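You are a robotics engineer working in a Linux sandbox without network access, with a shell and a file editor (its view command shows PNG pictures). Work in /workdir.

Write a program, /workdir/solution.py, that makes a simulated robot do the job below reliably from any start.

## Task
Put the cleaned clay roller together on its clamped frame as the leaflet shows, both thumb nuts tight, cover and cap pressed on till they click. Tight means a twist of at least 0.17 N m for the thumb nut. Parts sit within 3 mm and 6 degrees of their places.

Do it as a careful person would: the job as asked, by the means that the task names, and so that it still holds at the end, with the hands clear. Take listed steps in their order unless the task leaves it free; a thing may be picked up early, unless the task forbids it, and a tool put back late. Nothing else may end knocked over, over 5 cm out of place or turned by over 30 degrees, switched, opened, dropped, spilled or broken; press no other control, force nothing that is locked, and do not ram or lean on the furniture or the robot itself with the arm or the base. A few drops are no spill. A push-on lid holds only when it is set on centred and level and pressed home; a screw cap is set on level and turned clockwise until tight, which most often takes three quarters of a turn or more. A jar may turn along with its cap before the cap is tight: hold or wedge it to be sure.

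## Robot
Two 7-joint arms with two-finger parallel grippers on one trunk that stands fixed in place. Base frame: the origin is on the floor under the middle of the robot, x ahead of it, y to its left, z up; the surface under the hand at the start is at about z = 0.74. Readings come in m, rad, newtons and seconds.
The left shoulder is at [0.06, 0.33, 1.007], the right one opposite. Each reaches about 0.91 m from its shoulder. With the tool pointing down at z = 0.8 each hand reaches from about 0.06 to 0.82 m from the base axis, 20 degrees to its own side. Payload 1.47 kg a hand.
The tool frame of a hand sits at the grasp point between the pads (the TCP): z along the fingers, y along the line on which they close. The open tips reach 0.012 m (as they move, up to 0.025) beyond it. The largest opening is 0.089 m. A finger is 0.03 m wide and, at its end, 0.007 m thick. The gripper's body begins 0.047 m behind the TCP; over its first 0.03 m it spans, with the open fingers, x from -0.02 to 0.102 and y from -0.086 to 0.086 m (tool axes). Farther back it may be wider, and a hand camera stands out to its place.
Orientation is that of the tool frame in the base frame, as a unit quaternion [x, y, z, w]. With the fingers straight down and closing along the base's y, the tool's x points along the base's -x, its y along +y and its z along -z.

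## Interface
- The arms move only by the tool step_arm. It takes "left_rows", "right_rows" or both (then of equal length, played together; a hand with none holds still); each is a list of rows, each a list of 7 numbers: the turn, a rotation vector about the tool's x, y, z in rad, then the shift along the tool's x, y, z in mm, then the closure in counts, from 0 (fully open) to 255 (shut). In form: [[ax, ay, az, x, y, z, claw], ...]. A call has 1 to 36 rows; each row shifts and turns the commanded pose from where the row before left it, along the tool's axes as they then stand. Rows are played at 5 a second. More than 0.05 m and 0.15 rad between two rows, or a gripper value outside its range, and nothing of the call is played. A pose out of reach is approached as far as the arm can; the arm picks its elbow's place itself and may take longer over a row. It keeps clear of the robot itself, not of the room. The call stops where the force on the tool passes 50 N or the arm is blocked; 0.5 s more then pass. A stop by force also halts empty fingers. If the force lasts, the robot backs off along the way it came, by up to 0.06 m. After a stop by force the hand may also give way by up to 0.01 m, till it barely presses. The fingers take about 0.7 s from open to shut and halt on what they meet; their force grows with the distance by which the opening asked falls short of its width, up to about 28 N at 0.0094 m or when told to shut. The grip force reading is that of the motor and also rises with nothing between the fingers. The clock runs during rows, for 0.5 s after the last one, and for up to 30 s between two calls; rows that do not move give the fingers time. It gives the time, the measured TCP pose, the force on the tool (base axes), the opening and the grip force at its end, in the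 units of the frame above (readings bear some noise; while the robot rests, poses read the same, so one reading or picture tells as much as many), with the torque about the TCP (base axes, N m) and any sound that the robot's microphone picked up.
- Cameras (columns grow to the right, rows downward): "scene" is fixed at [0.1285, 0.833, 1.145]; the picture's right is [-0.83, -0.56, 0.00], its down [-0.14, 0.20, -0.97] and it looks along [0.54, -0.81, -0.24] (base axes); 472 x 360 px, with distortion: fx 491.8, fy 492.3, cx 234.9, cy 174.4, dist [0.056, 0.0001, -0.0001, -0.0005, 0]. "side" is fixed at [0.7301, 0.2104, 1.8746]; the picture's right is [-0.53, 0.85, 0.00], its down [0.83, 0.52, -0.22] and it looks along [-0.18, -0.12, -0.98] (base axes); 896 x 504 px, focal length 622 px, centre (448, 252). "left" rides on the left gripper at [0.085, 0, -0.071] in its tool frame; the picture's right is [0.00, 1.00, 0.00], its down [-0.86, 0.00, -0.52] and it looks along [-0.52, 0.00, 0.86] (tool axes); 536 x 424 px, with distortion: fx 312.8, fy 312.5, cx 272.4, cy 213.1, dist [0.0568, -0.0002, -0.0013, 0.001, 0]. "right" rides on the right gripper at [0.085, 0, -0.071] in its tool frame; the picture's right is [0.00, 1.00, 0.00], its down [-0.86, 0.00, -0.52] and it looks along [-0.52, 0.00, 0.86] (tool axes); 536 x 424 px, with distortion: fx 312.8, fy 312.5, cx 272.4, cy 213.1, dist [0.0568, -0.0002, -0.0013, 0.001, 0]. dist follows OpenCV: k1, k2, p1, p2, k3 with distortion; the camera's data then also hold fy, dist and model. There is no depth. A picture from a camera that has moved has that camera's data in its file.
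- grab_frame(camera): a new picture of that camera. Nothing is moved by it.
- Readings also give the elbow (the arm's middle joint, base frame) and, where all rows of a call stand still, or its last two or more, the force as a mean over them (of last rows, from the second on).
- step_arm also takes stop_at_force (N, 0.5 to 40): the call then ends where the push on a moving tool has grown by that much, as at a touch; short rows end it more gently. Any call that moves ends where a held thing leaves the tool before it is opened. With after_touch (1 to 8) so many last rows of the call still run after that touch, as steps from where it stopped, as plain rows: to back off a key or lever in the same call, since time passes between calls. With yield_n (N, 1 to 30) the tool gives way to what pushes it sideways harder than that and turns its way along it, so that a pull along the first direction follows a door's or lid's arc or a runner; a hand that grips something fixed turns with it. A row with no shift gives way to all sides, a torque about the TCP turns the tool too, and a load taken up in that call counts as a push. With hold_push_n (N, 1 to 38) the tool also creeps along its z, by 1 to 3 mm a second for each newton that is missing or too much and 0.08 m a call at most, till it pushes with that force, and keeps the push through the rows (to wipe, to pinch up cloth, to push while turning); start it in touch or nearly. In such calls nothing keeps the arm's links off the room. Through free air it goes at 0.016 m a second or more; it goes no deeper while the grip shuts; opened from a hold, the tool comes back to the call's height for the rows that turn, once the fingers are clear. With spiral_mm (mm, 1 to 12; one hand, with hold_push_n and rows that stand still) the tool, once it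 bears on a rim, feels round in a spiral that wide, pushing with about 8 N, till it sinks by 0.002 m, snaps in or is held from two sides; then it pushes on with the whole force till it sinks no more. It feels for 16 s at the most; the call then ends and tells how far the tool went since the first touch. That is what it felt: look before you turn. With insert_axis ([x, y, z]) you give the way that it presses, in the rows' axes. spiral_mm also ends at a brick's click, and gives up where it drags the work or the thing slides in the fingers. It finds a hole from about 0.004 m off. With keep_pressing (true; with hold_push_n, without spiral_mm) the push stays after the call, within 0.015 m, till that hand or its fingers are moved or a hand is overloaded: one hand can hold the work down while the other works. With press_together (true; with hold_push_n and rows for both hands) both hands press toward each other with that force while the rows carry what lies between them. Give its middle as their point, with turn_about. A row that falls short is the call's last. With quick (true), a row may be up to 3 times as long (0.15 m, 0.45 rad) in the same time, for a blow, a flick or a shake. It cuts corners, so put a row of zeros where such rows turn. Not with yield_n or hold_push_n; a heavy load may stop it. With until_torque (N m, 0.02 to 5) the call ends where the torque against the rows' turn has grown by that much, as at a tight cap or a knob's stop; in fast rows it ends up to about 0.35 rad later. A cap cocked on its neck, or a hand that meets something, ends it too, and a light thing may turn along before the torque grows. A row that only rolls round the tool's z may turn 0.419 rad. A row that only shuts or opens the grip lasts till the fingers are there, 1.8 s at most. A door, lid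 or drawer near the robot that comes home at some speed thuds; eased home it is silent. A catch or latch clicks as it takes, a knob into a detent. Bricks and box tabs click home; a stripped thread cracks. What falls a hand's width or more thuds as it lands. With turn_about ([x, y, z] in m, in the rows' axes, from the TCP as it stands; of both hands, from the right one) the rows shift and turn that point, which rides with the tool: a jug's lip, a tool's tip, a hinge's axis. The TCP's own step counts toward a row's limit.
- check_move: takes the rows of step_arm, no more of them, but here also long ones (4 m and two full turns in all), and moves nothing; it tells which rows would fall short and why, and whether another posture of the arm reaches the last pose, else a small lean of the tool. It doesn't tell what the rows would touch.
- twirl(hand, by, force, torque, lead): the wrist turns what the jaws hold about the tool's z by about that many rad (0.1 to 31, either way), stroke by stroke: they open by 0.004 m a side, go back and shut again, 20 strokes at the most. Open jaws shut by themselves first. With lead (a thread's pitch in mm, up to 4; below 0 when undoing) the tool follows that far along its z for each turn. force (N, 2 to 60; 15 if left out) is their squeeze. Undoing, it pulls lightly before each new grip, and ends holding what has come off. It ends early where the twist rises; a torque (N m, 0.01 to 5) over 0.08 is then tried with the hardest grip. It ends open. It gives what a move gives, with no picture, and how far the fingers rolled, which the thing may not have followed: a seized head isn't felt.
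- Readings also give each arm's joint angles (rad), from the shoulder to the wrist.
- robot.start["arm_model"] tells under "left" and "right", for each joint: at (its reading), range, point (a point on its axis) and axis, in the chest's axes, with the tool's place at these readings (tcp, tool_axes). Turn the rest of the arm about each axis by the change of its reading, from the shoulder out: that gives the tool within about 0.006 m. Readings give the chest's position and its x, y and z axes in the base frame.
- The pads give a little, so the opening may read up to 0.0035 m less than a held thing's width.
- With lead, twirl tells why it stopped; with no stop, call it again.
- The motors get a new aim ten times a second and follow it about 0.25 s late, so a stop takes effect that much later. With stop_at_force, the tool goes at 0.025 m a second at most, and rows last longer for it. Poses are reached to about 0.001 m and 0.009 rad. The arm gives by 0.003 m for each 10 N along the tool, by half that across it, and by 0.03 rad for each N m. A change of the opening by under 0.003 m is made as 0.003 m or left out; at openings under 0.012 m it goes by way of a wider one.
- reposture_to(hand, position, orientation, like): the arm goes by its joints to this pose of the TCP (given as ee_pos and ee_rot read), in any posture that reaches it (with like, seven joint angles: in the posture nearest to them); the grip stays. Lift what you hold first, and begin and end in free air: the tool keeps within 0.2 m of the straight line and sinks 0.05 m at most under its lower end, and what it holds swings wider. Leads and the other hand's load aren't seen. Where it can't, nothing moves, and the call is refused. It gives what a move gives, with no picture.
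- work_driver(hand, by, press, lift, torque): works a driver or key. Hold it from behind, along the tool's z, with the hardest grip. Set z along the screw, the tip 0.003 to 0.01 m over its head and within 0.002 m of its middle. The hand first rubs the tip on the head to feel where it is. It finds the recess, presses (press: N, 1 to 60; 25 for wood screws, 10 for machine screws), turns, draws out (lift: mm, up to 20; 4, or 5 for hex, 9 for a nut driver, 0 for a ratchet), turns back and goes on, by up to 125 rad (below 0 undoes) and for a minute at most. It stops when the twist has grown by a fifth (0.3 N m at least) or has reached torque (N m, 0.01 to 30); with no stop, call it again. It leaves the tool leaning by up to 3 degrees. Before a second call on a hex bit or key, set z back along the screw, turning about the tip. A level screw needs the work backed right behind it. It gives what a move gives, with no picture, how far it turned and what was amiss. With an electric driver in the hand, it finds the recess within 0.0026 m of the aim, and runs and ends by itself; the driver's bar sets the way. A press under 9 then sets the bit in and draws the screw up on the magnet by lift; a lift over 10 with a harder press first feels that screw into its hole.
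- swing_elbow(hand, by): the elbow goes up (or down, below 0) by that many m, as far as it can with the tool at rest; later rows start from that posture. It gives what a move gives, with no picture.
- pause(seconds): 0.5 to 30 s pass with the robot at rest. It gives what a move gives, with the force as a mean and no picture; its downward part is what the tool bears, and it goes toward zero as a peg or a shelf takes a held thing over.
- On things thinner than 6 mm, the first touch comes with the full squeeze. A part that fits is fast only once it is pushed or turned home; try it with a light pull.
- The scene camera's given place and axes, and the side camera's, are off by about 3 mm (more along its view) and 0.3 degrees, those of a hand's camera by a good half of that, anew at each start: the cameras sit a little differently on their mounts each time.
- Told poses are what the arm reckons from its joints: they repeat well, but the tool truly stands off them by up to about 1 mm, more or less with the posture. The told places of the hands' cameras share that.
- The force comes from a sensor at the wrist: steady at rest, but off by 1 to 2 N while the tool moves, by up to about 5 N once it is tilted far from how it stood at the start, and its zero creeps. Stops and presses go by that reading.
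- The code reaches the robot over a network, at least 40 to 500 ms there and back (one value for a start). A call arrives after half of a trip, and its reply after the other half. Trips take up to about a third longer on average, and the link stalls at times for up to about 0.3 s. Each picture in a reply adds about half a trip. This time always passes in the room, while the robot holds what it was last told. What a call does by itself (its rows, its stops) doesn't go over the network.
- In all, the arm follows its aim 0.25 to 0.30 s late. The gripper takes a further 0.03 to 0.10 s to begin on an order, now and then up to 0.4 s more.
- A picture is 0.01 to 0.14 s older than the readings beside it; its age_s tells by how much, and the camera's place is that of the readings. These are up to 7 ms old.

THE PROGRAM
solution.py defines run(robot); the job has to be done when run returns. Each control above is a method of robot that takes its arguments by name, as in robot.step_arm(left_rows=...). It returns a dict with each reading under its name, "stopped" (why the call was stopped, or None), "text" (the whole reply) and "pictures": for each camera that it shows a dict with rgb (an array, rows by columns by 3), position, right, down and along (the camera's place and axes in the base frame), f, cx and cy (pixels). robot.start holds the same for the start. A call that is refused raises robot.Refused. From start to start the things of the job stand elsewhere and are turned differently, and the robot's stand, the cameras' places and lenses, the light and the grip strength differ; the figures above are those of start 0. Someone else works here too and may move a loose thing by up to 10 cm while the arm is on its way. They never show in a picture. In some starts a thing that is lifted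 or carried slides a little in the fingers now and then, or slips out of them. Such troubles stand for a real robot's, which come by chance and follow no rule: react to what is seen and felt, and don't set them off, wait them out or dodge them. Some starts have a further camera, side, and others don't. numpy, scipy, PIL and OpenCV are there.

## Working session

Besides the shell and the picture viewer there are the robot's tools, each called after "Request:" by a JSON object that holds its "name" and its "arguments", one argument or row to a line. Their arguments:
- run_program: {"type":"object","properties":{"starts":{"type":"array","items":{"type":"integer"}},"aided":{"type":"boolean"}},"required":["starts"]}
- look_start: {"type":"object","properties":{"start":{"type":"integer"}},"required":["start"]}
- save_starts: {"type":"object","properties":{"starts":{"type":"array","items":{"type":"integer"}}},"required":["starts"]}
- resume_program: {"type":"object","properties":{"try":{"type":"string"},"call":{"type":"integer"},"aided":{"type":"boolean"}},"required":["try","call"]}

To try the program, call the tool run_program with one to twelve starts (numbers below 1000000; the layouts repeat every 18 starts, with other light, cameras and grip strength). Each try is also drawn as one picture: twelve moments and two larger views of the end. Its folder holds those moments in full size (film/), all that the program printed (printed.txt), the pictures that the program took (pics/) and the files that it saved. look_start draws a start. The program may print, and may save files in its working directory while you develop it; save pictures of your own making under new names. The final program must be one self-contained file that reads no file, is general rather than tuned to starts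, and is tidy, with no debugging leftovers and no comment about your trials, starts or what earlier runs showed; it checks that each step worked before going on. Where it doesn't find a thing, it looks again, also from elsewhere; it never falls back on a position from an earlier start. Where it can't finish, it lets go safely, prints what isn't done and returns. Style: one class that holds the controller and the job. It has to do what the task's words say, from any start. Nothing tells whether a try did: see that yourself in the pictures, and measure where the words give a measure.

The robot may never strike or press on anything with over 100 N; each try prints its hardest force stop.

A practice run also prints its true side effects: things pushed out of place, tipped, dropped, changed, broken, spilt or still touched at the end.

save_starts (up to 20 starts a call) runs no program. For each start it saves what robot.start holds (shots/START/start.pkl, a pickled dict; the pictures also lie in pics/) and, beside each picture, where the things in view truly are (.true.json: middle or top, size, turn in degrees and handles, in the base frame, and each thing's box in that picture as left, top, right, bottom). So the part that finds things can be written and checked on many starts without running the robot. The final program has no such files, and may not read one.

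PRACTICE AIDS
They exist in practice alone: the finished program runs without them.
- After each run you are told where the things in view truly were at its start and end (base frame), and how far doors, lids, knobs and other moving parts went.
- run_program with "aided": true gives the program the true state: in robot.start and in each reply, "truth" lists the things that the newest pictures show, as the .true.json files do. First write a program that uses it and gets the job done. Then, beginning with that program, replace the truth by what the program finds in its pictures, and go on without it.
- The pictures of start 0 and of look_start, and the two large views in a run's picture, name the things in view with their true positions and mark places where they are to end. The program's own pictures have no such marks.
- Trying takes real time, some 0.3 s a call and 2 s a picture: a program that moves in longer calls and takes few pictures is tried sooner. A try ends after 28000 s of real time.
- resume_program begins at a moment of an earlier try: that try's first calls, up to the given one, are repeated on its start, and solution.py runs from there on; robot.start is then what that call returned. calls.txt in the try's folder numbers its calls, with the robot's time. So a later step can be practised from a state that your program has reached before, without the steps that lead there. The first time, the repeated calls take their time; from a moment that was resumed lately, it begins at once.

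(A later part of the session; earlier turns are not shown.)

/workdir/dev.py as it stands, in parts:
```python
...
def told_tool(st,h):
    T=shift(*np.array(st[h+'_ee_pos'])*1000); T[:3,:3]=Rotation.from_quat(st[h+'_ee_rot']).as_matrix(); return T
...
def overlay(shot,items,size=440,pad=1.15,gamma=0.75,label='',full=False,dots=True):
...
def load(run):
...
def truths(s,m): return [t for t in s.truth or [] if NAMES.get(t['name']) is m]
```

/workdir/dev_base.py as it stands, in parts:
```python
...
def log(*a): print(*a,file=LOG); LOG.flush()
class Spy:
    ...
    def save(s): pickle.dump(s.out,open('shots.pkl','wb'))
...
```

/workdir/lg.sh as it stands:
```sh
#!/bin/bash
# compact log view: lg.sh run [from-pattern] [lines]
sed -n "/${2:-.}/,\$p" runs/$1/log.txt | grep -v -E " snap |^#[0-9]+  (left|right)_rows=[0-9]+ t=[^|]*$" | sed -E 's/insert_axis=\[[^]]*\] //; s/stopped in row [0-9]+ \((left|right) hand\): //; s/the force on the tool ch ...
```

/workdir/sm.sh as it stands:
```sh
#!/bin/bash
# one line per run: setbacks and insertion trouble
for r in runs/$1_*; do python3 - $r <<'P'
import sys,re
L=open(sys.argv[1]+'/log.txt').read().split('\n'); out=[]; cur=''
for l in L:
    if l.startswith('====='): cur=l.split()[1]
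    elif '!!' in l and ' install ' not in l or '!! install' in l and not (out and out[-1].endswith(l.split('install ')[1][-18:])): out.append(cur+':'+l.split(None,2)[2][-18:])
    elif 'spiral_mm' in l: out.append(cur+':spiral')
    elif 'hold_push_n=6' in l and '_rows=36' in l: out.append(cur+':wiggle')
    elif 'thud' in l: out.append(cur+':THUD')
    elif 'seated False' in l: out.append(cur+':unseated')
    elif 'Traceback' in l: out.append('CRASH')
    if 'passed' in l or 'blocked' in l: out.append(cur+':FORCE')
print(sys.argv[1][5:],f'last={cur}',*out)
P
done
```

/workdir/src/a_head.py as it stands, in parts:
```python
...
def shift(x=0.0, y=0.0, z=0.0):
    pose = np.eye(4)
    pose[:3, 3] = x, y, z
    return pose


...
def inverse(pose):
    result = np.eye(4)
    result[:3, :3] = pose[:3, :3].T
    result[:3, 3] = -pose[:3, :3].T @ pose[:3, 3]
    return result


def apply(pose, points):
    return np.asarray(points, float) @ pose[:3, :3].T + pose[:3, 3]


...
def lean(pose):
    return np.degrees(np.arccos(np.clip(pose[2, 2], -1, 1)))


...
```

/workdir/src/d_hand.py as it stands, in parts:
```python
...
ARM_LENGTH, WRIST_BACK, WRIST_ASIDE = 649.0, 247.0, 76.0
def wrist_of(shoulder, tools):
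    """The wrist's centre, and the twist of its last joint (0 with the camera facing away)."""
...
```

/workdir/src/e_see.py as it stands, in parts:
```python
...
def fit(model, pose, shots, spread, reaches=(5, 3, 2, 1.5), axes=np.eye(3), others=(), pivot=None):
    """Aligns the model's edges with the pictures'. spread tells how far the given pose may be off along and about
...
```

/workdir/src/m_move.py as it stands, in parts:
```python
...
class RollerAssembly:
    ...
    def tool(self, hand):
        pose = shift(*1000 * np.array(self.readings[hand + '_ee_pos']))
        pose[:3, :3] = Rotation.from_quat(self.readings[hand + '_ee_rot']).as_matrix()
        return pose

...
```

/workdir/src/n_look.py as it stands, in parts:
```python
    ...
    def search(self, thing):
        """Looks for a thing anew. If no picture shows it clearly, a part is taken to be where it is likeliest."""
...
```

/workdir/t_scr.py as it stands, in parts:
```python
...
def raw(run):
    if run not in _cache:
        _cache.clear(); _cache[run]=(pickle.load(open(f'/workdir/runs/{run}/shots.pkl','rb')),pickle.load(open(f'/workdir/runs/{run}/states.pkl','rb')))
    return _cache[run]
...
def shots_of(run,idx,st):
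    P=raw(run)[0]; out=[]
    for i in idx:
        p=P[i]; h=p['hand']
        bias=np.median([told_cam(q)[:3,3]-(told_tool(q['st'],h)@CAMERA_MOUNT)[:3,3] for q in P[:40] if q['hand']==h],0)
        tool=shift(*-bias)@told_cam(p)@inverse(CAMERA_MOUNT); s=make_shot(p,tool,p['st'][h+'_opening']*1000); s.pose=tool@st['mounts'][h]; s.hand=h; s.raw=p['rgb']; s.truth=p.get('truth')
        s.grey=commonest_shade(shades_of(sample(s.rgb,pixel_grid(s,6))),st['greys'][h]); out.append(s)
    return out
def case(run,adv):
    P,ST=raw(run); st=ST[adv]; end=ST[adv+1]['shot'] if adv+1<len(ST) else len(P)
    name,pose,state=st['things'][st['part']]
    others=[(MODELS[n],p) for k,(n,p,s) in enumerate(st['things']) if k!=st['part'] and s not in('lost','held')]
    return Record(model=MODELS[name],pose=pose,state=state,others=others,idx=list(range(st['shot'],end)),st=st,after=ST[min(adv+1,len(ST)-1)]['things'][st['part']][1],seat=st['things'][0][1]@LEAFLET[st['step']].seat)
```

View /workdir/runs/021_start301/film.png

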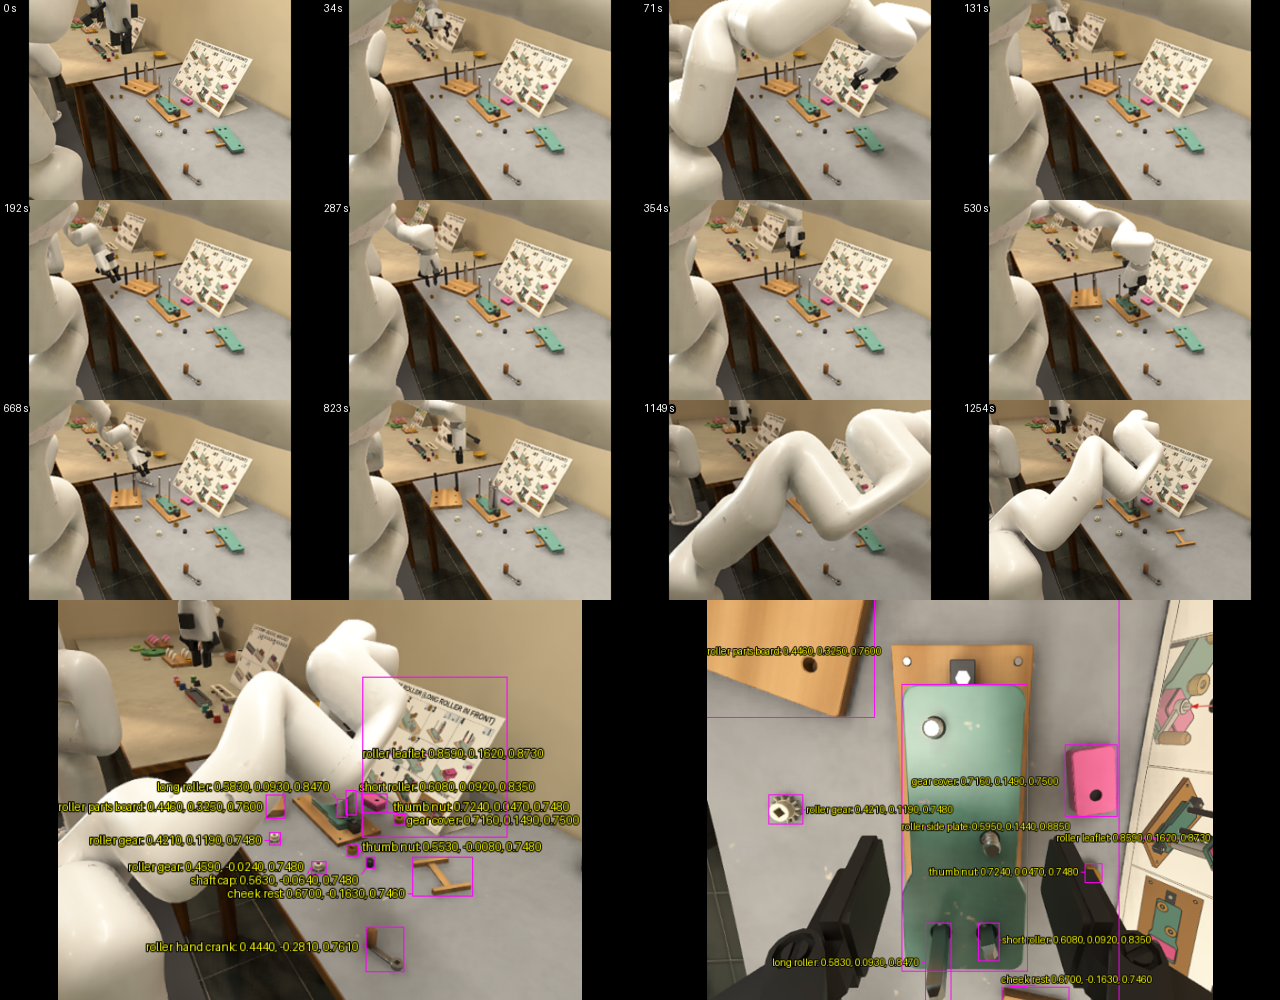

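```bash
cd /workdir; ./sm.sh 021; ./lg.sh 021_start301 "survey" 2000 | grep -v -E "weigh|examine|fit |inhand|lower left" | sed '/===== 3/,$d' | cut -c1-250 | head -60
```

```text
021_start300 last=0 0:it has slipped out 0:it has slipped out 0:k does not show it
021_start301 last=6 0: where it was seen 0: where it was seen 1:spiral 2:spiral 2:spiral 2:spiral 2:wiggle 2:spiral 2:it does not go in 2:k does not show it 4:it has slipped out 4:it has slipped out 5:it has slipped out 5:it has slipped out 6:it has slipped out 6:it has slipped out 6:spiral
021_start302 last=4 4:THUD 4:it has slipped out 4:it has slipped out
021_start304 last=1 0:spiral 1:THUD 1:it has slipped out 1:it has slipped out
021_start305 last=2 1:spiral 2:it has slipped out 2:it has slipped out
021_start306 last=6 0:spiral 1:spiral 3:THUD 3:it has slipped out 3:it has slipped out 4:it has slipped out 4:it has slipped out 5:THUD 5:it has slipped out 5:it has slipped out 6:THUD 6:it has slipped out 6:it has slipped out 6: where it was seen 6: where it was seen
021_start307 last=6 1: where it was seen 1: where it was seen 1:spiral 2:it has slipped out 2:it has slipped out 3: where it was seen 3: where it was seen 3:it has slipped out 3:it has slipped out 4:THUD 4:it has slipped out 4:it has slipped out 5:it has slipped out 5:it has slipped out
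021_start308 last=3 0:THUD 0:it has slipped out 0:it has slipped out 2:it has slipped out 2:it has slipped out 3:stopped on its way 3:it has slipped out 3:it has slipped out 3:no way leads there 3:no way leads there 3:k does not show it 3:none 3:it is out of reach 3:it is out of reach
survey 356s [('frame', [597.0, 144.0, 740.0]), ('parts board', [579.0, 422.0, 740.0]), ('bush', [387.0, 379.0, 740.0]), ('bush', [431.0, 359.0, 740.0]), ('long roller', [652.0, 386.0, 746.0]), ('short roller', [622.0, 446.0, 746.0]), ('spacer tube', 
===== 0 bush seen t 137.8 adv 0 05:31
 plan left 2.5 final w 19.0 tilt [0, 0] yaw [15, 60] tip [-0. -0. 10.7] 1s
 recheck ERR [1.01 0.2 0.46] yaw 0.0 lean 0.2 true tilt 0 foot 0
#55 r8 saf=7 t=175.3 [430.2 359.6 801. ] F [0.2, 0.0, 0.4] w 28.4
 !! recheck it is not where it was seen
 !! pick it is not where it was seen
===== 0 bush doubtful t 175.3 adv 1 05:32
 scrutiny bush certain [423.28 417.03 748.61] ERR [1.28 0.03 0.61] yaw 0.0 lean 0.2 true tilt 0 foot 0 47s
===== 0 bush certain t 208.4 adv 2 05:33
 plan left 2.5 final w 19.0 tilt [0, 0] yaw [-90, 60] tip [ 0. 0. 10.7] 1s
 recheck ERR [1.27 0.16 0.65] yaw 0.0 lean 0.2 true tilt 0 foot 0
#72 r8 saf=7 t=231.8 [423.1 416.6 800.9] F [0.4, 0.1, 0.4] w 28.4
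 recheck ERR [1.27 0.13 0.69] yaw 0.0 lean 0.1 true tilt 0 foot 0
#75 r10 saf=7.0 t=237.1 [423.4 417.6 776.5] F [0.3, 0.2, 0.2] w 28.4
#90 r10 saf=7.0 t=267.9 [608. 91.9 797.1] F [0.3, 0.3, 0.4] w 19.2 | TOUCH
#91 r10 hold_push_n=10 t=270.9 [608. 91.9 797. ] F [-5.2, 3.6, 10.8] w 19.2
 seated True [-0.43 -0.41 0.11] [50.93 12.35 21.59] yaw -120.0 lean 0.2 ERR [1.09 0.95 0.23] yaw 0.0 lean 0.3 true tilt 0 foot 21
===== 1 bush seen t 275.8 adv 3 05:34
 plan left 3.9 final w 19.0 tilt [0, 0] yaw [-90, -165] tip [-0. -5. 9.2] 2s
 recheck ERR [1.16 0.12 0.52] yaw 0.0 lean 0.0 true tilt 0 foot 0
#100 r8 saf=7 t=292.7 [386.7 373.9 800. ] F [0.3, 0.0, 0.4] w 29.2
 recheck ERR [1.14 0.1 0.57] yaw 0.0 lean 0.0 true tilt 0 foot 0
#106 r10 saf=7.0 t=303.3 [386.7 374.3 774.4] F [0.4, -0.1, 0.2] w 29.2
#114 r10 saf=7.0 t=319.4 [578.9 91.3 803.4] F [0.2, 0.1, -0.2] w 20.1 | TOUCH
#115 r3 hold_push_n=12 spiral_mm=3 t=327.3 [577.4 92.4 795.8] F [0.5, -0.2, 0.3] w 20.1 | the left tool went since the first touch: [-0.0016, 0.0007, 0.0001] it sank and bears again, or is held from two sides
#116 r6 saf=7.0 t=329.0 [577.7 92.2 795.8] F [0.0, 0.2, 0.6] w 20.1 | TOUCH
#117 r10 hold_push_n=10 t=331.9 [578.2 91.6 795.7] F [-2.0, 2.1, 10.6] w 20.1
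 seated True [ 0.08 -0.28 0.05] [ 51.04 -13.43 21.54] yaw 15.0 lean 0.4 ERR [ 0.24 -0.2 0.18] yaw 0.0 lean 0.4 true tilt 0 foot 21
===== 2 long roller seen t 336.4 adv 4 05:35
 plan left 0.3 final w 22 tilt [0, 0] yaw [116, 90] tip [ 0. 0. 99.] 0s
 recheck ERR [ 1.27 -0.76 -0.59] yaw 1.5 lean 0.2 true tilt 0 foot 6
#126 r12 saf=7 t=388.6 [651.3 384.8 895.3] F [0.0, 0.1, 0.1] w 31.3
 recheck ERR [ 1.43 -0.78 -0.58] yaw 1.3 lean 0.2 true tilt 0 foot 6
#129 r10 saf=7.0 t=394.1 [651. 385. 869.] F [0.1, 0.1, 0.3] w 31.3
#134 r10 t=402.3 [651.5 384.8 905.9] F [0.3, 0.3, -3.3] w 7.1 | the held thing left the tool
 INJECT drop at [580.52 334.39 909.25]
#149 r13 saf=7.0 t=429.1 [585.8 90. 894.9] F [0.6, -1.8, -0.8] w 6.8 | TOUCH
#150 r3 hold_push_n=12 spiral_mm=3 t=438.6 [588.7 65. 831.9] F [-0.4, -3.4, 1.7] w 6.8 | the left tool went since the first touch: [0.0029, -0.0253, -0.0625]
#151 r17 saf=7.0 t=443.4 [589.8 67.7 873.2] F [-2.2, 0.8, -3.3] w 6.8
#158 r13 saf=7.0 t=455.9 [583.9 90.9 909.6] F [-0.1, 0.4, -2.3] w 6.8 | TOUCH
#159 r3 hold_push_n=12 spiral_mm=3 t=465.0 [578.6 82.1 834.5] F [-2.0, -0.1, -2.0] w 6.8 | the left tool went since the first touch: [-0.0049, -0.0076, -0.0747]
#160 r17 saf=7.0 t=469.8 [579.9 81.3 881.3] F [0.0, 0.2, -2.0] w 6.8
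#168 r15 saf=7.0 t=483.9 [585.8 91.1 917.1] F [-0.2, 0.4, -1.8] w 6.8 | TOUCH
#169 r3 hold_push_n=12 spiral_mm=3 t=502.2 [584.8 85.3 912.8] F [-0.3, -2.7, 7.7] w 6.8 | the left tool went since the first touch: [-0.0007, -0.0041, -0.0036]
#170 r13 saf=7.0 t=504.5 [584.4 83.9 912.3] F [-0.3, -0.4, -0.8] w 6.8 | TOUCH
#171 r36 hold_push_n=6 t=512.8 [586.8 84.7 910.5] F [1.3, -0.2, 3.1] w 6.8
#172 r13 saf=7.0 t=515.0 [585.3 83.1 908.2] F [0.2, 0.0, -2.6] w 6.8 | TOUCH
#173 r3 hold_push_n=12 spiral_mm=4 t=525.1 [586.1 73.5 834.6] F [0.4, -4.3, 1.8] w 7.1 | the left tool went since the first touch: [0.0007, -0.0088, -0.0741]
#174 r17 saf=7.0 t=529.6 [585.5 77.2 877. ] F [-0.1, 0.4, -2.0] w 6.8
 !! install it does not go in
#181 r11 saf=4 t=546.2 [652. 384.2 895.2] F [0.2, 0.0, -2.4] w 6.8 | TOUCH
===== 2 long roller doubtful t 550.6 adv 5 06:07
 !! scrutinise a closer look does not show it
===== 2 long roller lost t 585.5 adv 6 06:07
 found long roller [654.08 385.33 750.56] ERR [ 1.09 -0.38 0.59] yaw 0.5 lean 89.3 true tilt 90 foot -1 30s
 scrutiny long roller certain [613.73 459.57 751.34] ERR [0.73 0.57 0.34] yaw -0.1 lean 90.1 true tilt 90 foot -1 40s
===== 2 long roller certain t 641.1 adv 7 06:09
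 plan left 6.1 final w 22 tilt [31, 60] yaw [-66, -180] tip [ 0. 0.3 62.4] 0s
 recheck ERR [0.84 0.96 0.36] yaw -0.3 lean 90.1 true tilt 90 foot -1
```

```bash
cd /workdir; for r in 300 302 304 305; do ls -la --time-style=+%H:%M runs/021_start$r/log.txt; tail -3 runs/021_start$r/log.txt | cut -c1-200; done; sed -n '/^#132 /,/^#150 /p' runs/021_start301/log.txt | cut -c1-240
```

```text
-rw-r--r-- 1 agent agent 9459 05:55 runs/021_start300/log.txt
#118 reposture_to  t=373.6 [ 429.5 -620.  1059.9] F [0.0, -0.1, 0.0] T [0.0, -0.02, 0.01] w 30.0 q [-49, -2, 11, 104, 0, 78, 0]
#120  left_rows=34 t=381.6 [ 657.8   55.6 1006.3] F [0.2, 0.2, 0.2] T [-0.01, 0.03, -0.03] w 88.8 q [2, 31, 19, 77, 22, 65, -81]
#121 snap 28 left bush
-rw-r--r-- 1 agent agent 24078 05:55 runs/021_start302/log.txt
      weigh 0.20 [656.06  97.88 824.3 ] yaw -90 lean 0
      weigh 0.15 [646.88 177.52 774.3 ] yaw -177 lean 97
      weigh 0.14 [641.87 206.17 805.81] yaw 0 lean 0
-rw-r--r-- 1 agent agent 20417 05:55 runs/021_start304/log.txt
      weigh 0.23 [426.26 -29.82 750.18] yaw 17 lean 95
      weigh 0.22 [426.64 -31.17 750.81] yaw -147 lean 102
      weigh 0.18 [425.87 -32.58 749.22] yaw 173 lean 79
-rw-r--r-- 1 agent agent 20066 05:36 runs/021_start305/log.txt
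  lower left 0.5
#174  left_rows=1 t=372.0 [682.  341.5 870.7] F [0.3, -0.6, 0.0] T [0.09, 0.04, 0.0] w 21.6
#175 snap 35 left long roller
#132  left_rows=1 t=398.9 [651.4 384.8 870.3] F [0.2, 0.0, 0.3] T [0.0, 0.04, -0.03] w 21.9
#133 snap 29 left long roller
      fit long roller 0.73 d[0.42 0.01 0.03] w[ 0.    0.93 -0.13]
  inhand ERR [ 1.62 -0.7  -0.33] yaw 1.0 lean 0.4 true tilt 0 foot 6
#134  left_rows=10 t=402.3 [651.5 384.8 905.9] F [0.3, 0.3, -3.3] T [-0.06, 0.05, -0.02] w 7.1 | stopped in row 8 (left hand): the held thing left the tool; the commanded pose is now the measured one
#136 snap 30 left long roller
      fit long roller 0.56 d[0.01 0.03 0.02] w[ 0.01 -0.33 -0.11]
      fit long roller 0.29 d[ 0.05 -0.01 -0.94] w[ 0.05 -1.18 -1.02]
      fit long roller 0.57 d[-0.07 -0.03 -0.07] w[0.06 1.85 0.33]
      fit long roller 0.52 d[-0.13 -0.01 -0.62] w[0.06 2.04 0.27]
  inhand ERR [ 0.93 -1.03 33.55] yaw -1.1 lean 0.1 true tilt 0 foot 9
  INJECT drop at [580.52 334.39 909.25]
#138  left_rows=7 t=407.8 [536.9 301.6 913.5] F [0.5, 0.9, 0.5] T [-0.05, 0.01, -0.03] w 23.6
#140  left_rows=1 t=411.0 [537.3 301.2 913.9] F [1.8, -0.1, 1.7] T [-0.05, -0.1, -0.04] w 6.8
#141 snap 31 left long roller
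      fit long roller 0.40 d[-0.    0.1   0.53] w[ 0.29  0.59 -0.05]
      fit long roller 0.41 d[-0.03  0.08  0.16] w[0.31 0.98 0.08]
  inhand ERR [ 0.91 -3.09 43.62] yaw 0.0 lean 0.9 true tilt 2 foot 6
#143  left_rows=20 t=417.6 [581.3  93.  920. ] F [-4.2, 1.3, -2.7] T [0.08, 0.67, 0.17] w 8.3 q [12, 24, 14, 94, -5, 65, 118]
#144 snap 32 left long roller
      fit long roller 0.19 d[ 0.06 -0.13  0.75] w[-0.08 -0.74  0.47]
      fit long roller 0.34 d[ 0.02 -0.18 -0.1 ] w[-0.1   0.43 -1.02]
  inhand ERR [  8.51 -29.89  44.85] yaw 0.8 lean 9.7 true tilt 18 foot 15
      fit frame 0.52 d[-0.74 -0.13 -0.01] w[ 0.01  0.02 -0.03]
#145  left_rows=5 t=420.7 [587.4  85.7 916.5] F [-1.9, -4.3, 12.2] T [-0.09, 0.57, 0.17] w 10.4
#146  left_rows=4 t=422.6 [580.5  97.1 894.9] F [-4.7, -1.9, 4.6] T [0.2, 0.68, 0.39] w 8.8
#147  left_rows=4 t=424.5 [582.8  96.8 895.9] F [-5.4, 2.1, -2.4] T [0.09, 0.7, 0.46] w 9.5
#148  left_rows=4 t=426.5 [586.   91.6 906.6] F [0.4, -0.4, -0.3] T [-0.11, -0.05, -0.07] w 6.8
#149  left_rows=13 stop_at_force=7.0 t=429.1 [585.8  90.  894.9] F [0.6, -1.8, -0.8] T [-0.1, 0.03, -0.04] w 6.8 | stopped in row 7 (left hand): the force on the tool changed by as much as was asked; the commanded pose now lies on the row's
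  lower left 19.4
#150  left_rows=3 hold_push_n=12 insert_axis=[-0.13, -0.02, 0.99] spiral_mm=3 t=438.6 [588.7  65.  831.9] F [-0.4, -3.4, 1.7] T [0.08, 0.02, -0.03] w 6.8 | the left tool went since the first touch: [0.0029, -0.0253, -0.0625]
```

```bash
cd /workdir; ./lg.sh 021_start308 "===== 3" 2000 | grep -v -E "weigh|examine|fit |lower left" | cut -c1-250 | head -64
```

```text
===== 3 short roller seen t 571.1 adv 11 06:07
 plan left 5.3 final w 22 tilt [15, 15] yaw [-6, 0] tip [ 1.3 4.7 106.3] 2s
#244 r19 t=583.7 [719.5 326.1 946.2] F [0.0, -0.1, 0.1] w 32.4 q [10, 70, -82, 29, -94, -80, 112] | left hand out of reach, approached as far as the arm can: row 2 (row 2: the arm is stretched; short by 0.011 m and 0.087 rad)
 !! pick the arm was stopped on its way
===== 3 short roller seen t 583.7 adv 12 06:08
 plan left 6.9 final w 22 tilt [45, 45] yaw [84, 0] tip [ -8.5 2.3 110.3] 2s
#246 check left hand would fall short: row 4, 5, 6, 7, 8, 9, 10, 11, 12, 13, 14, 15, 16, 17, 18, 19, 20, 21, 22, 23, 24, 25, 26, 27, 28, 29, 30 (row 4: the arm is stretched; short by 0.003 m and 0.052 rad; another posture of the arm reaches the last 
#247 check left hand would fall short: row 4, 5, 6, 7, 8, 9, 10, 11, 12, 13, 14, 15, 16, 17, 18, 19, 20, 21, 22, 23, 24, 25, 26, 27, 28, 29, 30, 31, 32 (row 4: the arm is stretched; short by 0.004 m and 0.035 rad; another posture of the arm reaches t
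#248 check left hand would fall short: row 2, 3, 4, 5, 6, 7, 8, 9, 10, 11, 12, 13, 14, 15, 16, 17, 18, 19, 20, 21, 22, 23, 24, 25, 26, 27, 28, 29, 30, 31, 32 (row 2: the arm is stretched; short by 0.009 m and 0.0 rad; another posture of the arm reach
#249 swing_elbow by=0.2 t=588.5 [719.5 325.8 946.4] F [-0.1, -0.2, 0.2] w 32.4 q [10, 70, -82, 29, -94, -80, 112] | left hand out of reach, approached as far as the arm can: row 1
#250 check left hand would fall short: row 4, 5, 6, 7, 8, 9, 10, 11, 12, 13, 14, 15, 16, 17, 18, 19, 20, 21, 22, 23, 24, 25, 26, 27, 28, 29, 30 (row 4: the arm is stretched; short by 0.003 m and 0.052 rad; another posture of the arm reaches the last 
#251 check left hand would fall short: row 4, 5, 6, 7, 8, 9, 10, 11, 12, 13, 14, 15, 16, 17, 18, 19, 20, 21, 22, 23, 24, 25, 26, 27, 28, 29, 30, 31, 32 (row 4: the arm is stretched; short by 0.004 m and 0.035 rad; another posture of the arm reaches t
#252 check left hand would fall short: row 2, 3, 4, 5, 6, 7, 8, 9, 10, 11, 12, 13, 14, 15, 16, 17, 18, 19, 20, 21, 22, 23, 24, 25, 26, 27, 28, 29, 30, 31, 32 (row 2: the arm is stretched; short by 0.009 m and 0.0 rad; another posture of the arm reach
#256 reposture_to t=601.3 [ 430.5 619.5 1059.9] F [-0.2, 0.4, 0.1] w 32.4 q [-34, -2, -3, 104, 0, 78, 0]
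 recheck ERR [ 1.12 -1.36 -0.13] yaw 0.2 lean 0.1 true tilt 0 foot 6
#260 r9 saf=7 t=609.1 [757. 413.8 899.1] F [-0.2, 0.7, 0.6] w 32.4
 recheck ERR [ 1.09 -1.28 -0.12] yaw 0.9 lean 0.1 true tilt 0 foot 6
#263 r10 saf=7.0 t=614.0 [757.3 413.8 873.2] F [-0.1, 0.6, 0.5] w 32.4
 inhand ERR [ 1.3 -1.61 0.2 ] yaw 0.6 lean 0.1 true tilt 0 foot 6
 INJECT drop at [724.04 299.32 968.17]
 !! inspect_load it has slipped out
 !! carry it has slipped out
 !! install it has slipped out
===== 3 short roller lost t 630.4 adv 13 06:08
 found short roller [727.38 190.28 750.95] ERR [ 3.03 12.97 0.17] yaw -1.1 lean 89.8 true tilt 90 foot -4 8s
 scrutiny short roller certain [732.32 247.32 750.95] ERR [ 1.32 -1.68 -0.05] yaw -0.1 lean 90.0 true tilt 90 foot -4 36s
===== 3 short roller certain t 667.4 adv 14 06:09
 plan left 16.9 stop [758.49 423.83 745.86] lean [0] w 22 tilt [30, 60] yaw [-92, 60] tip [-0.2 0.2 62.4] 3s
 recheck ERR [ 1.24 -1.99 -0.07] yaw 0.1 lean 90.2 true tilt 90 foot -4
#291 r8 saf=7 t=689.7 [729.8 244. 797.2] F [-0.4, 0.0, 0.1] w 32.0
 recheck ERR [ 1.14 -1.91 -0.04] yaw 0.1 lean 90.3 true tilt 90 foot -4
#294 r10 saf=7.0 t=695.8 [730. 244. 772.7] F [-0.2, 0.2, 0.2] w 32.0
 inhand ERR [ 1.03 -1.45 -0.02] yaw -0.1 lean 90.1 true tilt 90 foot -4
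 inhand ERR [ 1.26 -1.2 0.72] yaw -14.1 lean 0.3 true tilt 1 foot 50
#303 r11 saf=4 t=715.0 [747.6 405.3 822.2] F [-0.1, 0.2, -1.8] w 21.6 | TOUCH
===== 3 short roller seen t 718.8 adv 15 06:10
 plan left 8.9 final w 22 tilt [45, 45] yaw [-90, 180] tip [ 2.3 8.5 110.3] 3s
 recheck ERR [ 1.8 1.12 -0.04] yaw -3.1 lean 0.3 true tilt 0 foot 6
#311 r8 saf=7 t=734.9 [758.7 416.2 917.5] F [-0.1, 0.6, 0.0] w 32.0 | left hand out of reach, approached as far as the arm can: row 3 (row 3: the arm is stretched; short by 0.004 m and 0.017 rad)
 recheck ERR [1.67 1.07 0.13] yaw 1.4 lean 0.3 true tilt 0 foot 6
#313 r6 t=737.1 [756.5 415.8 915.2] F [-0.4, 0.6, 0.1] w 32.0 | left hand out of reach, approached as far as the arm can: row 2 (row 2: the arm is stretched; short by 0.006 m and 0.052 rad)
#314 r6 t=738.3 [754.9 415.7 912.4] F [-0.3, 0.4, 0.2] w 32.0 | left hand out of reach, approached as far as the arm can: row 2 (row 2: the arm is stretched; short by 0.006 m and 0.052 rad)
#315 r5 t=739.3 [754.5 415.4 911.4] F [-0.5, 0.5, 0.4] w 32.0 | left hand out of reach, approached as far as the arm can: row 1 (row 1: the arm is stretched; short by 0.004 m and 0.035 rad)
#316 r5 t=740.5 [753.7 415.2 910.4] F [-0.3, 0.6, 0.2] w 32.0 | left hand out of reach, approached as far as the arm can: row 1 (row 1: the arm is stretched; short by 0.004 m and 0.035 rad)
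#317 r14 saf=7.0 t=744.1 [753.7 415.5 873.5] F [-0.1, 0.4, 0.3] w 32.4
#318 r5 t=745.5 [754. 415.3 873.2] F [-0.1, 0.6, 0.2] w 32.4 | left hand out of reach, approached as far as the arm can: row 2 (row 2: the arm is stretched; short by 0.004 m and 0.07 rad)
#319 r5 t=746.9 [753.3 415.2 873.1] F [-0.1, 0.4, 0.2] w 32.4 | left hand out of reach, approached as far as the arm can: row 2 (row 2: the arm is stretched; short by 0.004 m and 0.07 rad)
#320 r5 t=748.1 [753.4 415.2 873.3] F [0.0, 0.5, 0.3] w 32.4 | left hand out of reach, approached as far as the arm can: row 2 (row 2: the arm is stretched; short by 0.004 m and 0.07 rad)
#321 r5 t=749.4 [752.5 415.2 873. ] F [0.1, 0.6, 0.1] w 32.4 | left hand out of reach, approached as far as the arm can: row 2 (row 2: the arm is stretched; short by 0.004 m and 0.07 rad)
 inhand ERR [ 0.68 1.07 -0.44] yaw -8.1 lean 0.8 true tilt 3 foot 6
#324 r10 t=753.9 [750.9 415.1 906.6] F [-0.5, 0.2, -3.3] w 22.0 | left hand out of reach, approached as far as the arm can: row 7 (row 7: the arm is stretched; short by 0.005 m and 0.0 rad)
#325 swing_elbow by=0.2 t=755.3 [750.9 415.5 906.2] F [-0.4, 0.4, -2.8] w 22.0 q [11, 73, -20, 22, -25, 95, -78] | left hand out of reach, approached as far as the arm can: row 1
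#327 r13 t=758.4 [748.6 414.9 926.2] F [-0.5, 0.4, -3.0] w 22.0 q [11, 73, -23, 19, -22, 97, -81] | left hand out of reach, approached as far as the arm can: row 3 (row 3: the arm is stretched; short by 0.008 m and 0.0 rad)
#328 reposture_to REFUSED it found no way there; nothing moved
 inhand ERR [ 0.64 -0.89 1.05] yaw -4.0 lean 2.2 true tilt 1 foot 58
#330 swing_elbow by=0.2 t=760.5 [748.6 415.2 926. ] F [-0.3, 0.4, -2.9] w 22.0 q [12, 70, -23, 25, -22, 94, -80] | left hand out of reach, approached as far as the arm can: row 1
#332 r12 t=763.1 [746.9 415.5 947.4] F [-0.2, 0.6, -3.1] w 22.0 | left hand out of reach, approached as far as the arm can: row 3 (row 3: the arm is stretched; short by 0.008 m and 0.0 rad)
#333 reposture_to REFUSED it found no way there; nothing moved
 inhand ERR [ 0.95 -0.32 1.09] yaw -2.2 lean 2.5 true tilt 1 foot 79
#335 swing_elbow by=0.2 t=765.0 [746.8 415.7 946.9] F [-0.5, 0.4, -2.8] w 22.0 q [17, 70, -44, 28, -3, 93, -85] | left hand out of reach, approached as far as the arm can: row 1
#337 r10 t=767.4 [744.9 415.3 958.4] F [-0.5, 0.2, -2.3] w 22.0 | left hand out of reach, approached as far as the arm can: row 2 (row 2: the arm is stretched; short by 0.007 m and 0.0 rad)
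#338 reposture_to REFUSED it found no way there; nothing moved
 !! carry no way leads there
 !! install no way leads there
```

```bash
cd /workdir; cat plantest.py; cat > /tmp/t.py <<'P'
from t_scr import *
import re
out=[]
for run in sorted(os.path.basename(r) for r in glob.glob('runs/02[01]_*')+glob.glob('runs/019_*')):
    if not os.path.exists(f'runs/{run}/shots.pkl'): continue
    P=raw(run)[0]
    for p in P:
        h=p['hand']; st=p['st']; T=told_tool(st,h); sh=np.array([60,330 if h=='left' else -330,1007.])+np.array(st.get('chest position',[0,0,1.007]))*1000-[0,0,1007]
        q=np.degrees(st[h+'_joint angles']); w,tw=wrist_of(sh,T); out.append((q[3],ARM_LENGTH-np.linalg.norm(w-sh),q[4],q[5],q[6],tw,180-lean(T),run[4:]))
out.sort()
for o in out[:26]: print(*[f'{x:.0f}' for x in o[:-1]],o[-1])
A=np.array([o[:-1] for o in out])
for lo in range(20,70,5):
    s=A[(A[:,0]>=lo)&(A[:,0]<lo+5),1]
    if len(s): print(lo,len(s),s.min().round(),np.median(s).round(),s.max().round())
P
PYTHONPATH=.:$PYTHONPATH python3 /tmp/t.py; python3 -c "
import pickle,numpy as np
s=pickle.load(open('shots/0/start.pkl','rb'))
a=s['arm_model']['left']
for k in a: print(k,np.round(a[k],3).tolist())"
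```

```text
from t_stock import *
def fresh(L):
    job=cached(L)
    for t in job.things:
        t.state={'loose':'seen'}.get(t.state,t.state)
    job.sockets=[inverse(job.board.pose)@shift(*p[:3,3]) for m,p in job.others() if m in ROLLERS]
    return job
def describe(job,part,p):
    tl=[round(180-lean(q@p.grasp)) for q in (part.pose,p.target)]
    g=p.grasp; tip=apply(g,(0,0,tip_reach(p.width)))
    hold=int(np.argmin([np.abs(gs-g).sum((1,2)).min() for gs in holds(part.model).grasps]))
    return f'{p.hand[0]}{p.cost:.1f}(h{holds(part.model).costs[hold]:.1f})'+(f't{tl[0]}/{tl[1]}' if max(tl)>3 else '')
if __name__=='__main__':
  for L in map(int,sys.argv[1:]):
    job=fresh(L); out=[]; t0=time.time()
    for st in LEAFLET:
        for t in job.things:
            if t.model is st.model and t.state=='seen' and job.gets_walled_in(t,st):
                p=job.plan(t,st,False); t.pose=p.rest; out.append(f'EARLY {t.model.name} {p.cost:.1f}')
    out.append(f'[{time.time()-t0:.0f}s]')
    for st in LEAFLET:
        seat=job.frame.pose@st.seat; c=[t for t in job.things if t.model is st.model and t.state=='seen']
        if not c:
            t=[t for t in job.things if t.model is st.model and t.state=='lost'][0]; out.append('-'); t.pose=seat; t.state='fixed'; continue
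        part=min(c,key=lambda t:distance(t.pose,seat)); txt=st.model.name.split()[-1][:4]+':'
        if L==7 and st is LEAFLET[1]: part.pose=shift(*part.pose[:2,3],0)@resting(BUSH,INVERTED)
        for k in range(4):
            t1=time.time(); p=job.plan(part,st)
            if not p: txt+='NONE'; break
            txt+=describe(job,part,p)+(f'[{time.time()-t1:.0f}s]' if time.time()-t1>4 else '')
            part.pose=p.target if p.final else p.rest
            if p.final: break
            txt+=f'>({p.target[0,3]:.0f},{p.target[1,3]:.0f},l{lean(p.target):.0f})'
        out.append(txt); part.pose=seat; part.state='fixed'
    print(L,*out,round(time.time()-t0),flush=True)
19 1 -22 97 -81 84 45 start308
20 1 -2 98 -87 87 44 start308
20 1 -51 97 -79 87 45 start308
21 1 -40 95 -74 81 45 start308
24 0 -3 96 -86 87 44 start308
28 1 -3 93 -85 86 45 start308
36 6 41 49 135 -147 35 start53
38 144 -137 -95 52 -112 31 start52
38 7 37 54 118 129 35 start53
39 7 -18 76 -94 99 0 start206
40 7 -11 100 17 -13 1 start37
40 12 -100 79 99 -80 50 start50
41 11 55 75 -107 -91 50 start39
41 11 54 51 126 -143 35 start53
41 9 -18 71 -94 99 0 start206
41 12 -53 90 -75 90 45 start308
42 9 -18 72 -94 100 0 start206
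42 9 8 87 105 108 1 start39
42 10 -26 101 22 -12 1 start199
43 12 -34 104 -114 127 0 start308
43 12 -42 74 75 62 10 start52
43 11 22 88 -54 -46 0 start39
43 11 -23 49 -126 134 35 start53
43 12 -29 89 -52 -61 0 start201
43 15 -65 113 -107 127 0 start50
43 13 42 83 68 81 20 start39
20 2 0.0 1.0 1.0
25 1 1.0 1.0 1.0
35 4 6.0 7.0 144.0
40 26 7.0 12.0 16.0
45 66 13.0 17.0 21.0
50 126 19.0 23.0 29.0
55 106 25.0 30.0 41.0
60 95 34.0 41.0 51.0
65 184 44.0 50.0 63.0
at [1.318, -0.745, -0.748, 2.188, -0.48, 1.55, -2.412]
range [[-3.054, 3.054], [-2.025, 2.059], [-3.054, 3.054], [-0.052, 3.159], [-3.054, 3.054], [-1.658, 3.107], [-3.054, 3.054]]
point [[0.06, 0.33, 0.0], [0.06, 0.33, 0.0], [0.01, 0.522, 0.215], [0.052, 0.504, 0.242], [0.332, 0.301, 0.303], [0.332, 0.301, 0.303], [0.389, 0.25, 0.206]]
axis [[0.0, 0.0, -1.0], [0.968, 0.25, 0.0], [0.17, -0.656, -0.735], [0.585, 0.668, -0.461], [-0.745, 0.667, 0.021], [0.667, 0.745, 0.001], [-0.001, -0.0, 1.0]]Traceback (most recent call last):
  File "<string>", line 5, in <module>
    for k in a: print(k,np.round(a[k],3).tolist())
                        ~~~~~~~~^^^^^^^^
    return _wrapfunc(a, 'round', decimals=decimals, out=out)
    return _wrapit(obj, method, *args, **kwds)
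    result = getattr(arr, method)(*args, **kwds)
numpy._core._exceptions._UFuncOutputCastingError: Cannot cast ufunc 'multiply' output from dtype('float64') to dtype('bool') with casting rule 'same_kind'
```

```bash
cd /workdir; cat > t_sl2.py <<'P'
from t_scr import *
import re
# all in-hand pictures of upright rollers: support against the slide
ims=[]
for run,idx in (('021_start301',(29,30,31)),('020_start201',None)):
    P,ST=raw(run); L=open(f'runs/{run}/log.txt').read()
    if idx is None: k=int(re.search(r'held thing left.*?snap (\d+)',L,re.S)[1]); idx=(k-1,k,k+1)
    adv=max(a for a,s in enumerate(ST) if s['shot']<=idx[0]); c=case(run,adv); S=shots_of(run,idx,c.st); M=c.model
    p0=fit(M,c.pose,S[:1],(2,2,.3,1,1,3))[0]; grasp=inverse(p0)@S[0].tool
    for s in S[1:]:
        pose=s.tool@inverse(grasp); T=truths(s,M); true=apply(pose,M.centre)[2]-T[0]['centre'][2]*1000 if T else np.nan
        R=[(d,fit(M,shift(z=-d)@pose,[s],(.5,.5,.7,.7,.7,3),(3,2,1.5),pivot=grasp[:3,3])) for d in range(0,70,3)]
        print(run,f'{true:.0f}',' '.join(f'{d}:{r[1]*100:.0f}' for d,r in R))
        best=max(R[5:],key=lambda r:r[1][1]); ims.append(overlay(s,[(M,best[1][0])],size=420,label=f'{best[0]} true {true:.0f}'))
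Image.fromarray(np.hstack(ims)).save('/tmp/v.png')
P
OMP_NUM_THREADS=1 python3 t_sl2.py
```

```text
021_start301 33 0:55 3:56 6:57 9:58 12:58 15:58 18:56 21:58 24:60 27:55 30:58 33:66 36:59 39:52 42:50 45:46 48:39 51:36 54:36 57:34 60:32 63:31 66:29 69:28
021_start301 43 0:42 3:43 6:43 9:47 12:46 15:50 18:49 21:49 24:50 27:50 30:47 33:51 36:49 39:51 42:46 45:49 48:56 51:47 54:39 57:36 60:39 63:32 66:30 69:30
020_start201 nan 0:30 3:30 6:28 9:28 12:28 15:42 18:51 21:54 24:56 27:59 30:59 33:59 36:56 39:54 42:48 45:40 48:30 51:31 54:33 57:35 60:36 63:32 66:32 69:34
020_start201 nan 0:54 3:55 6:43 9:54 12:44 15:40 18:46 21:42 24:45 27:42 30:45 33:41 36:44 39:44 42:41 45:36 48:39 51:43 54:46 57:52 60:52 63:51 66:51 69:49
```

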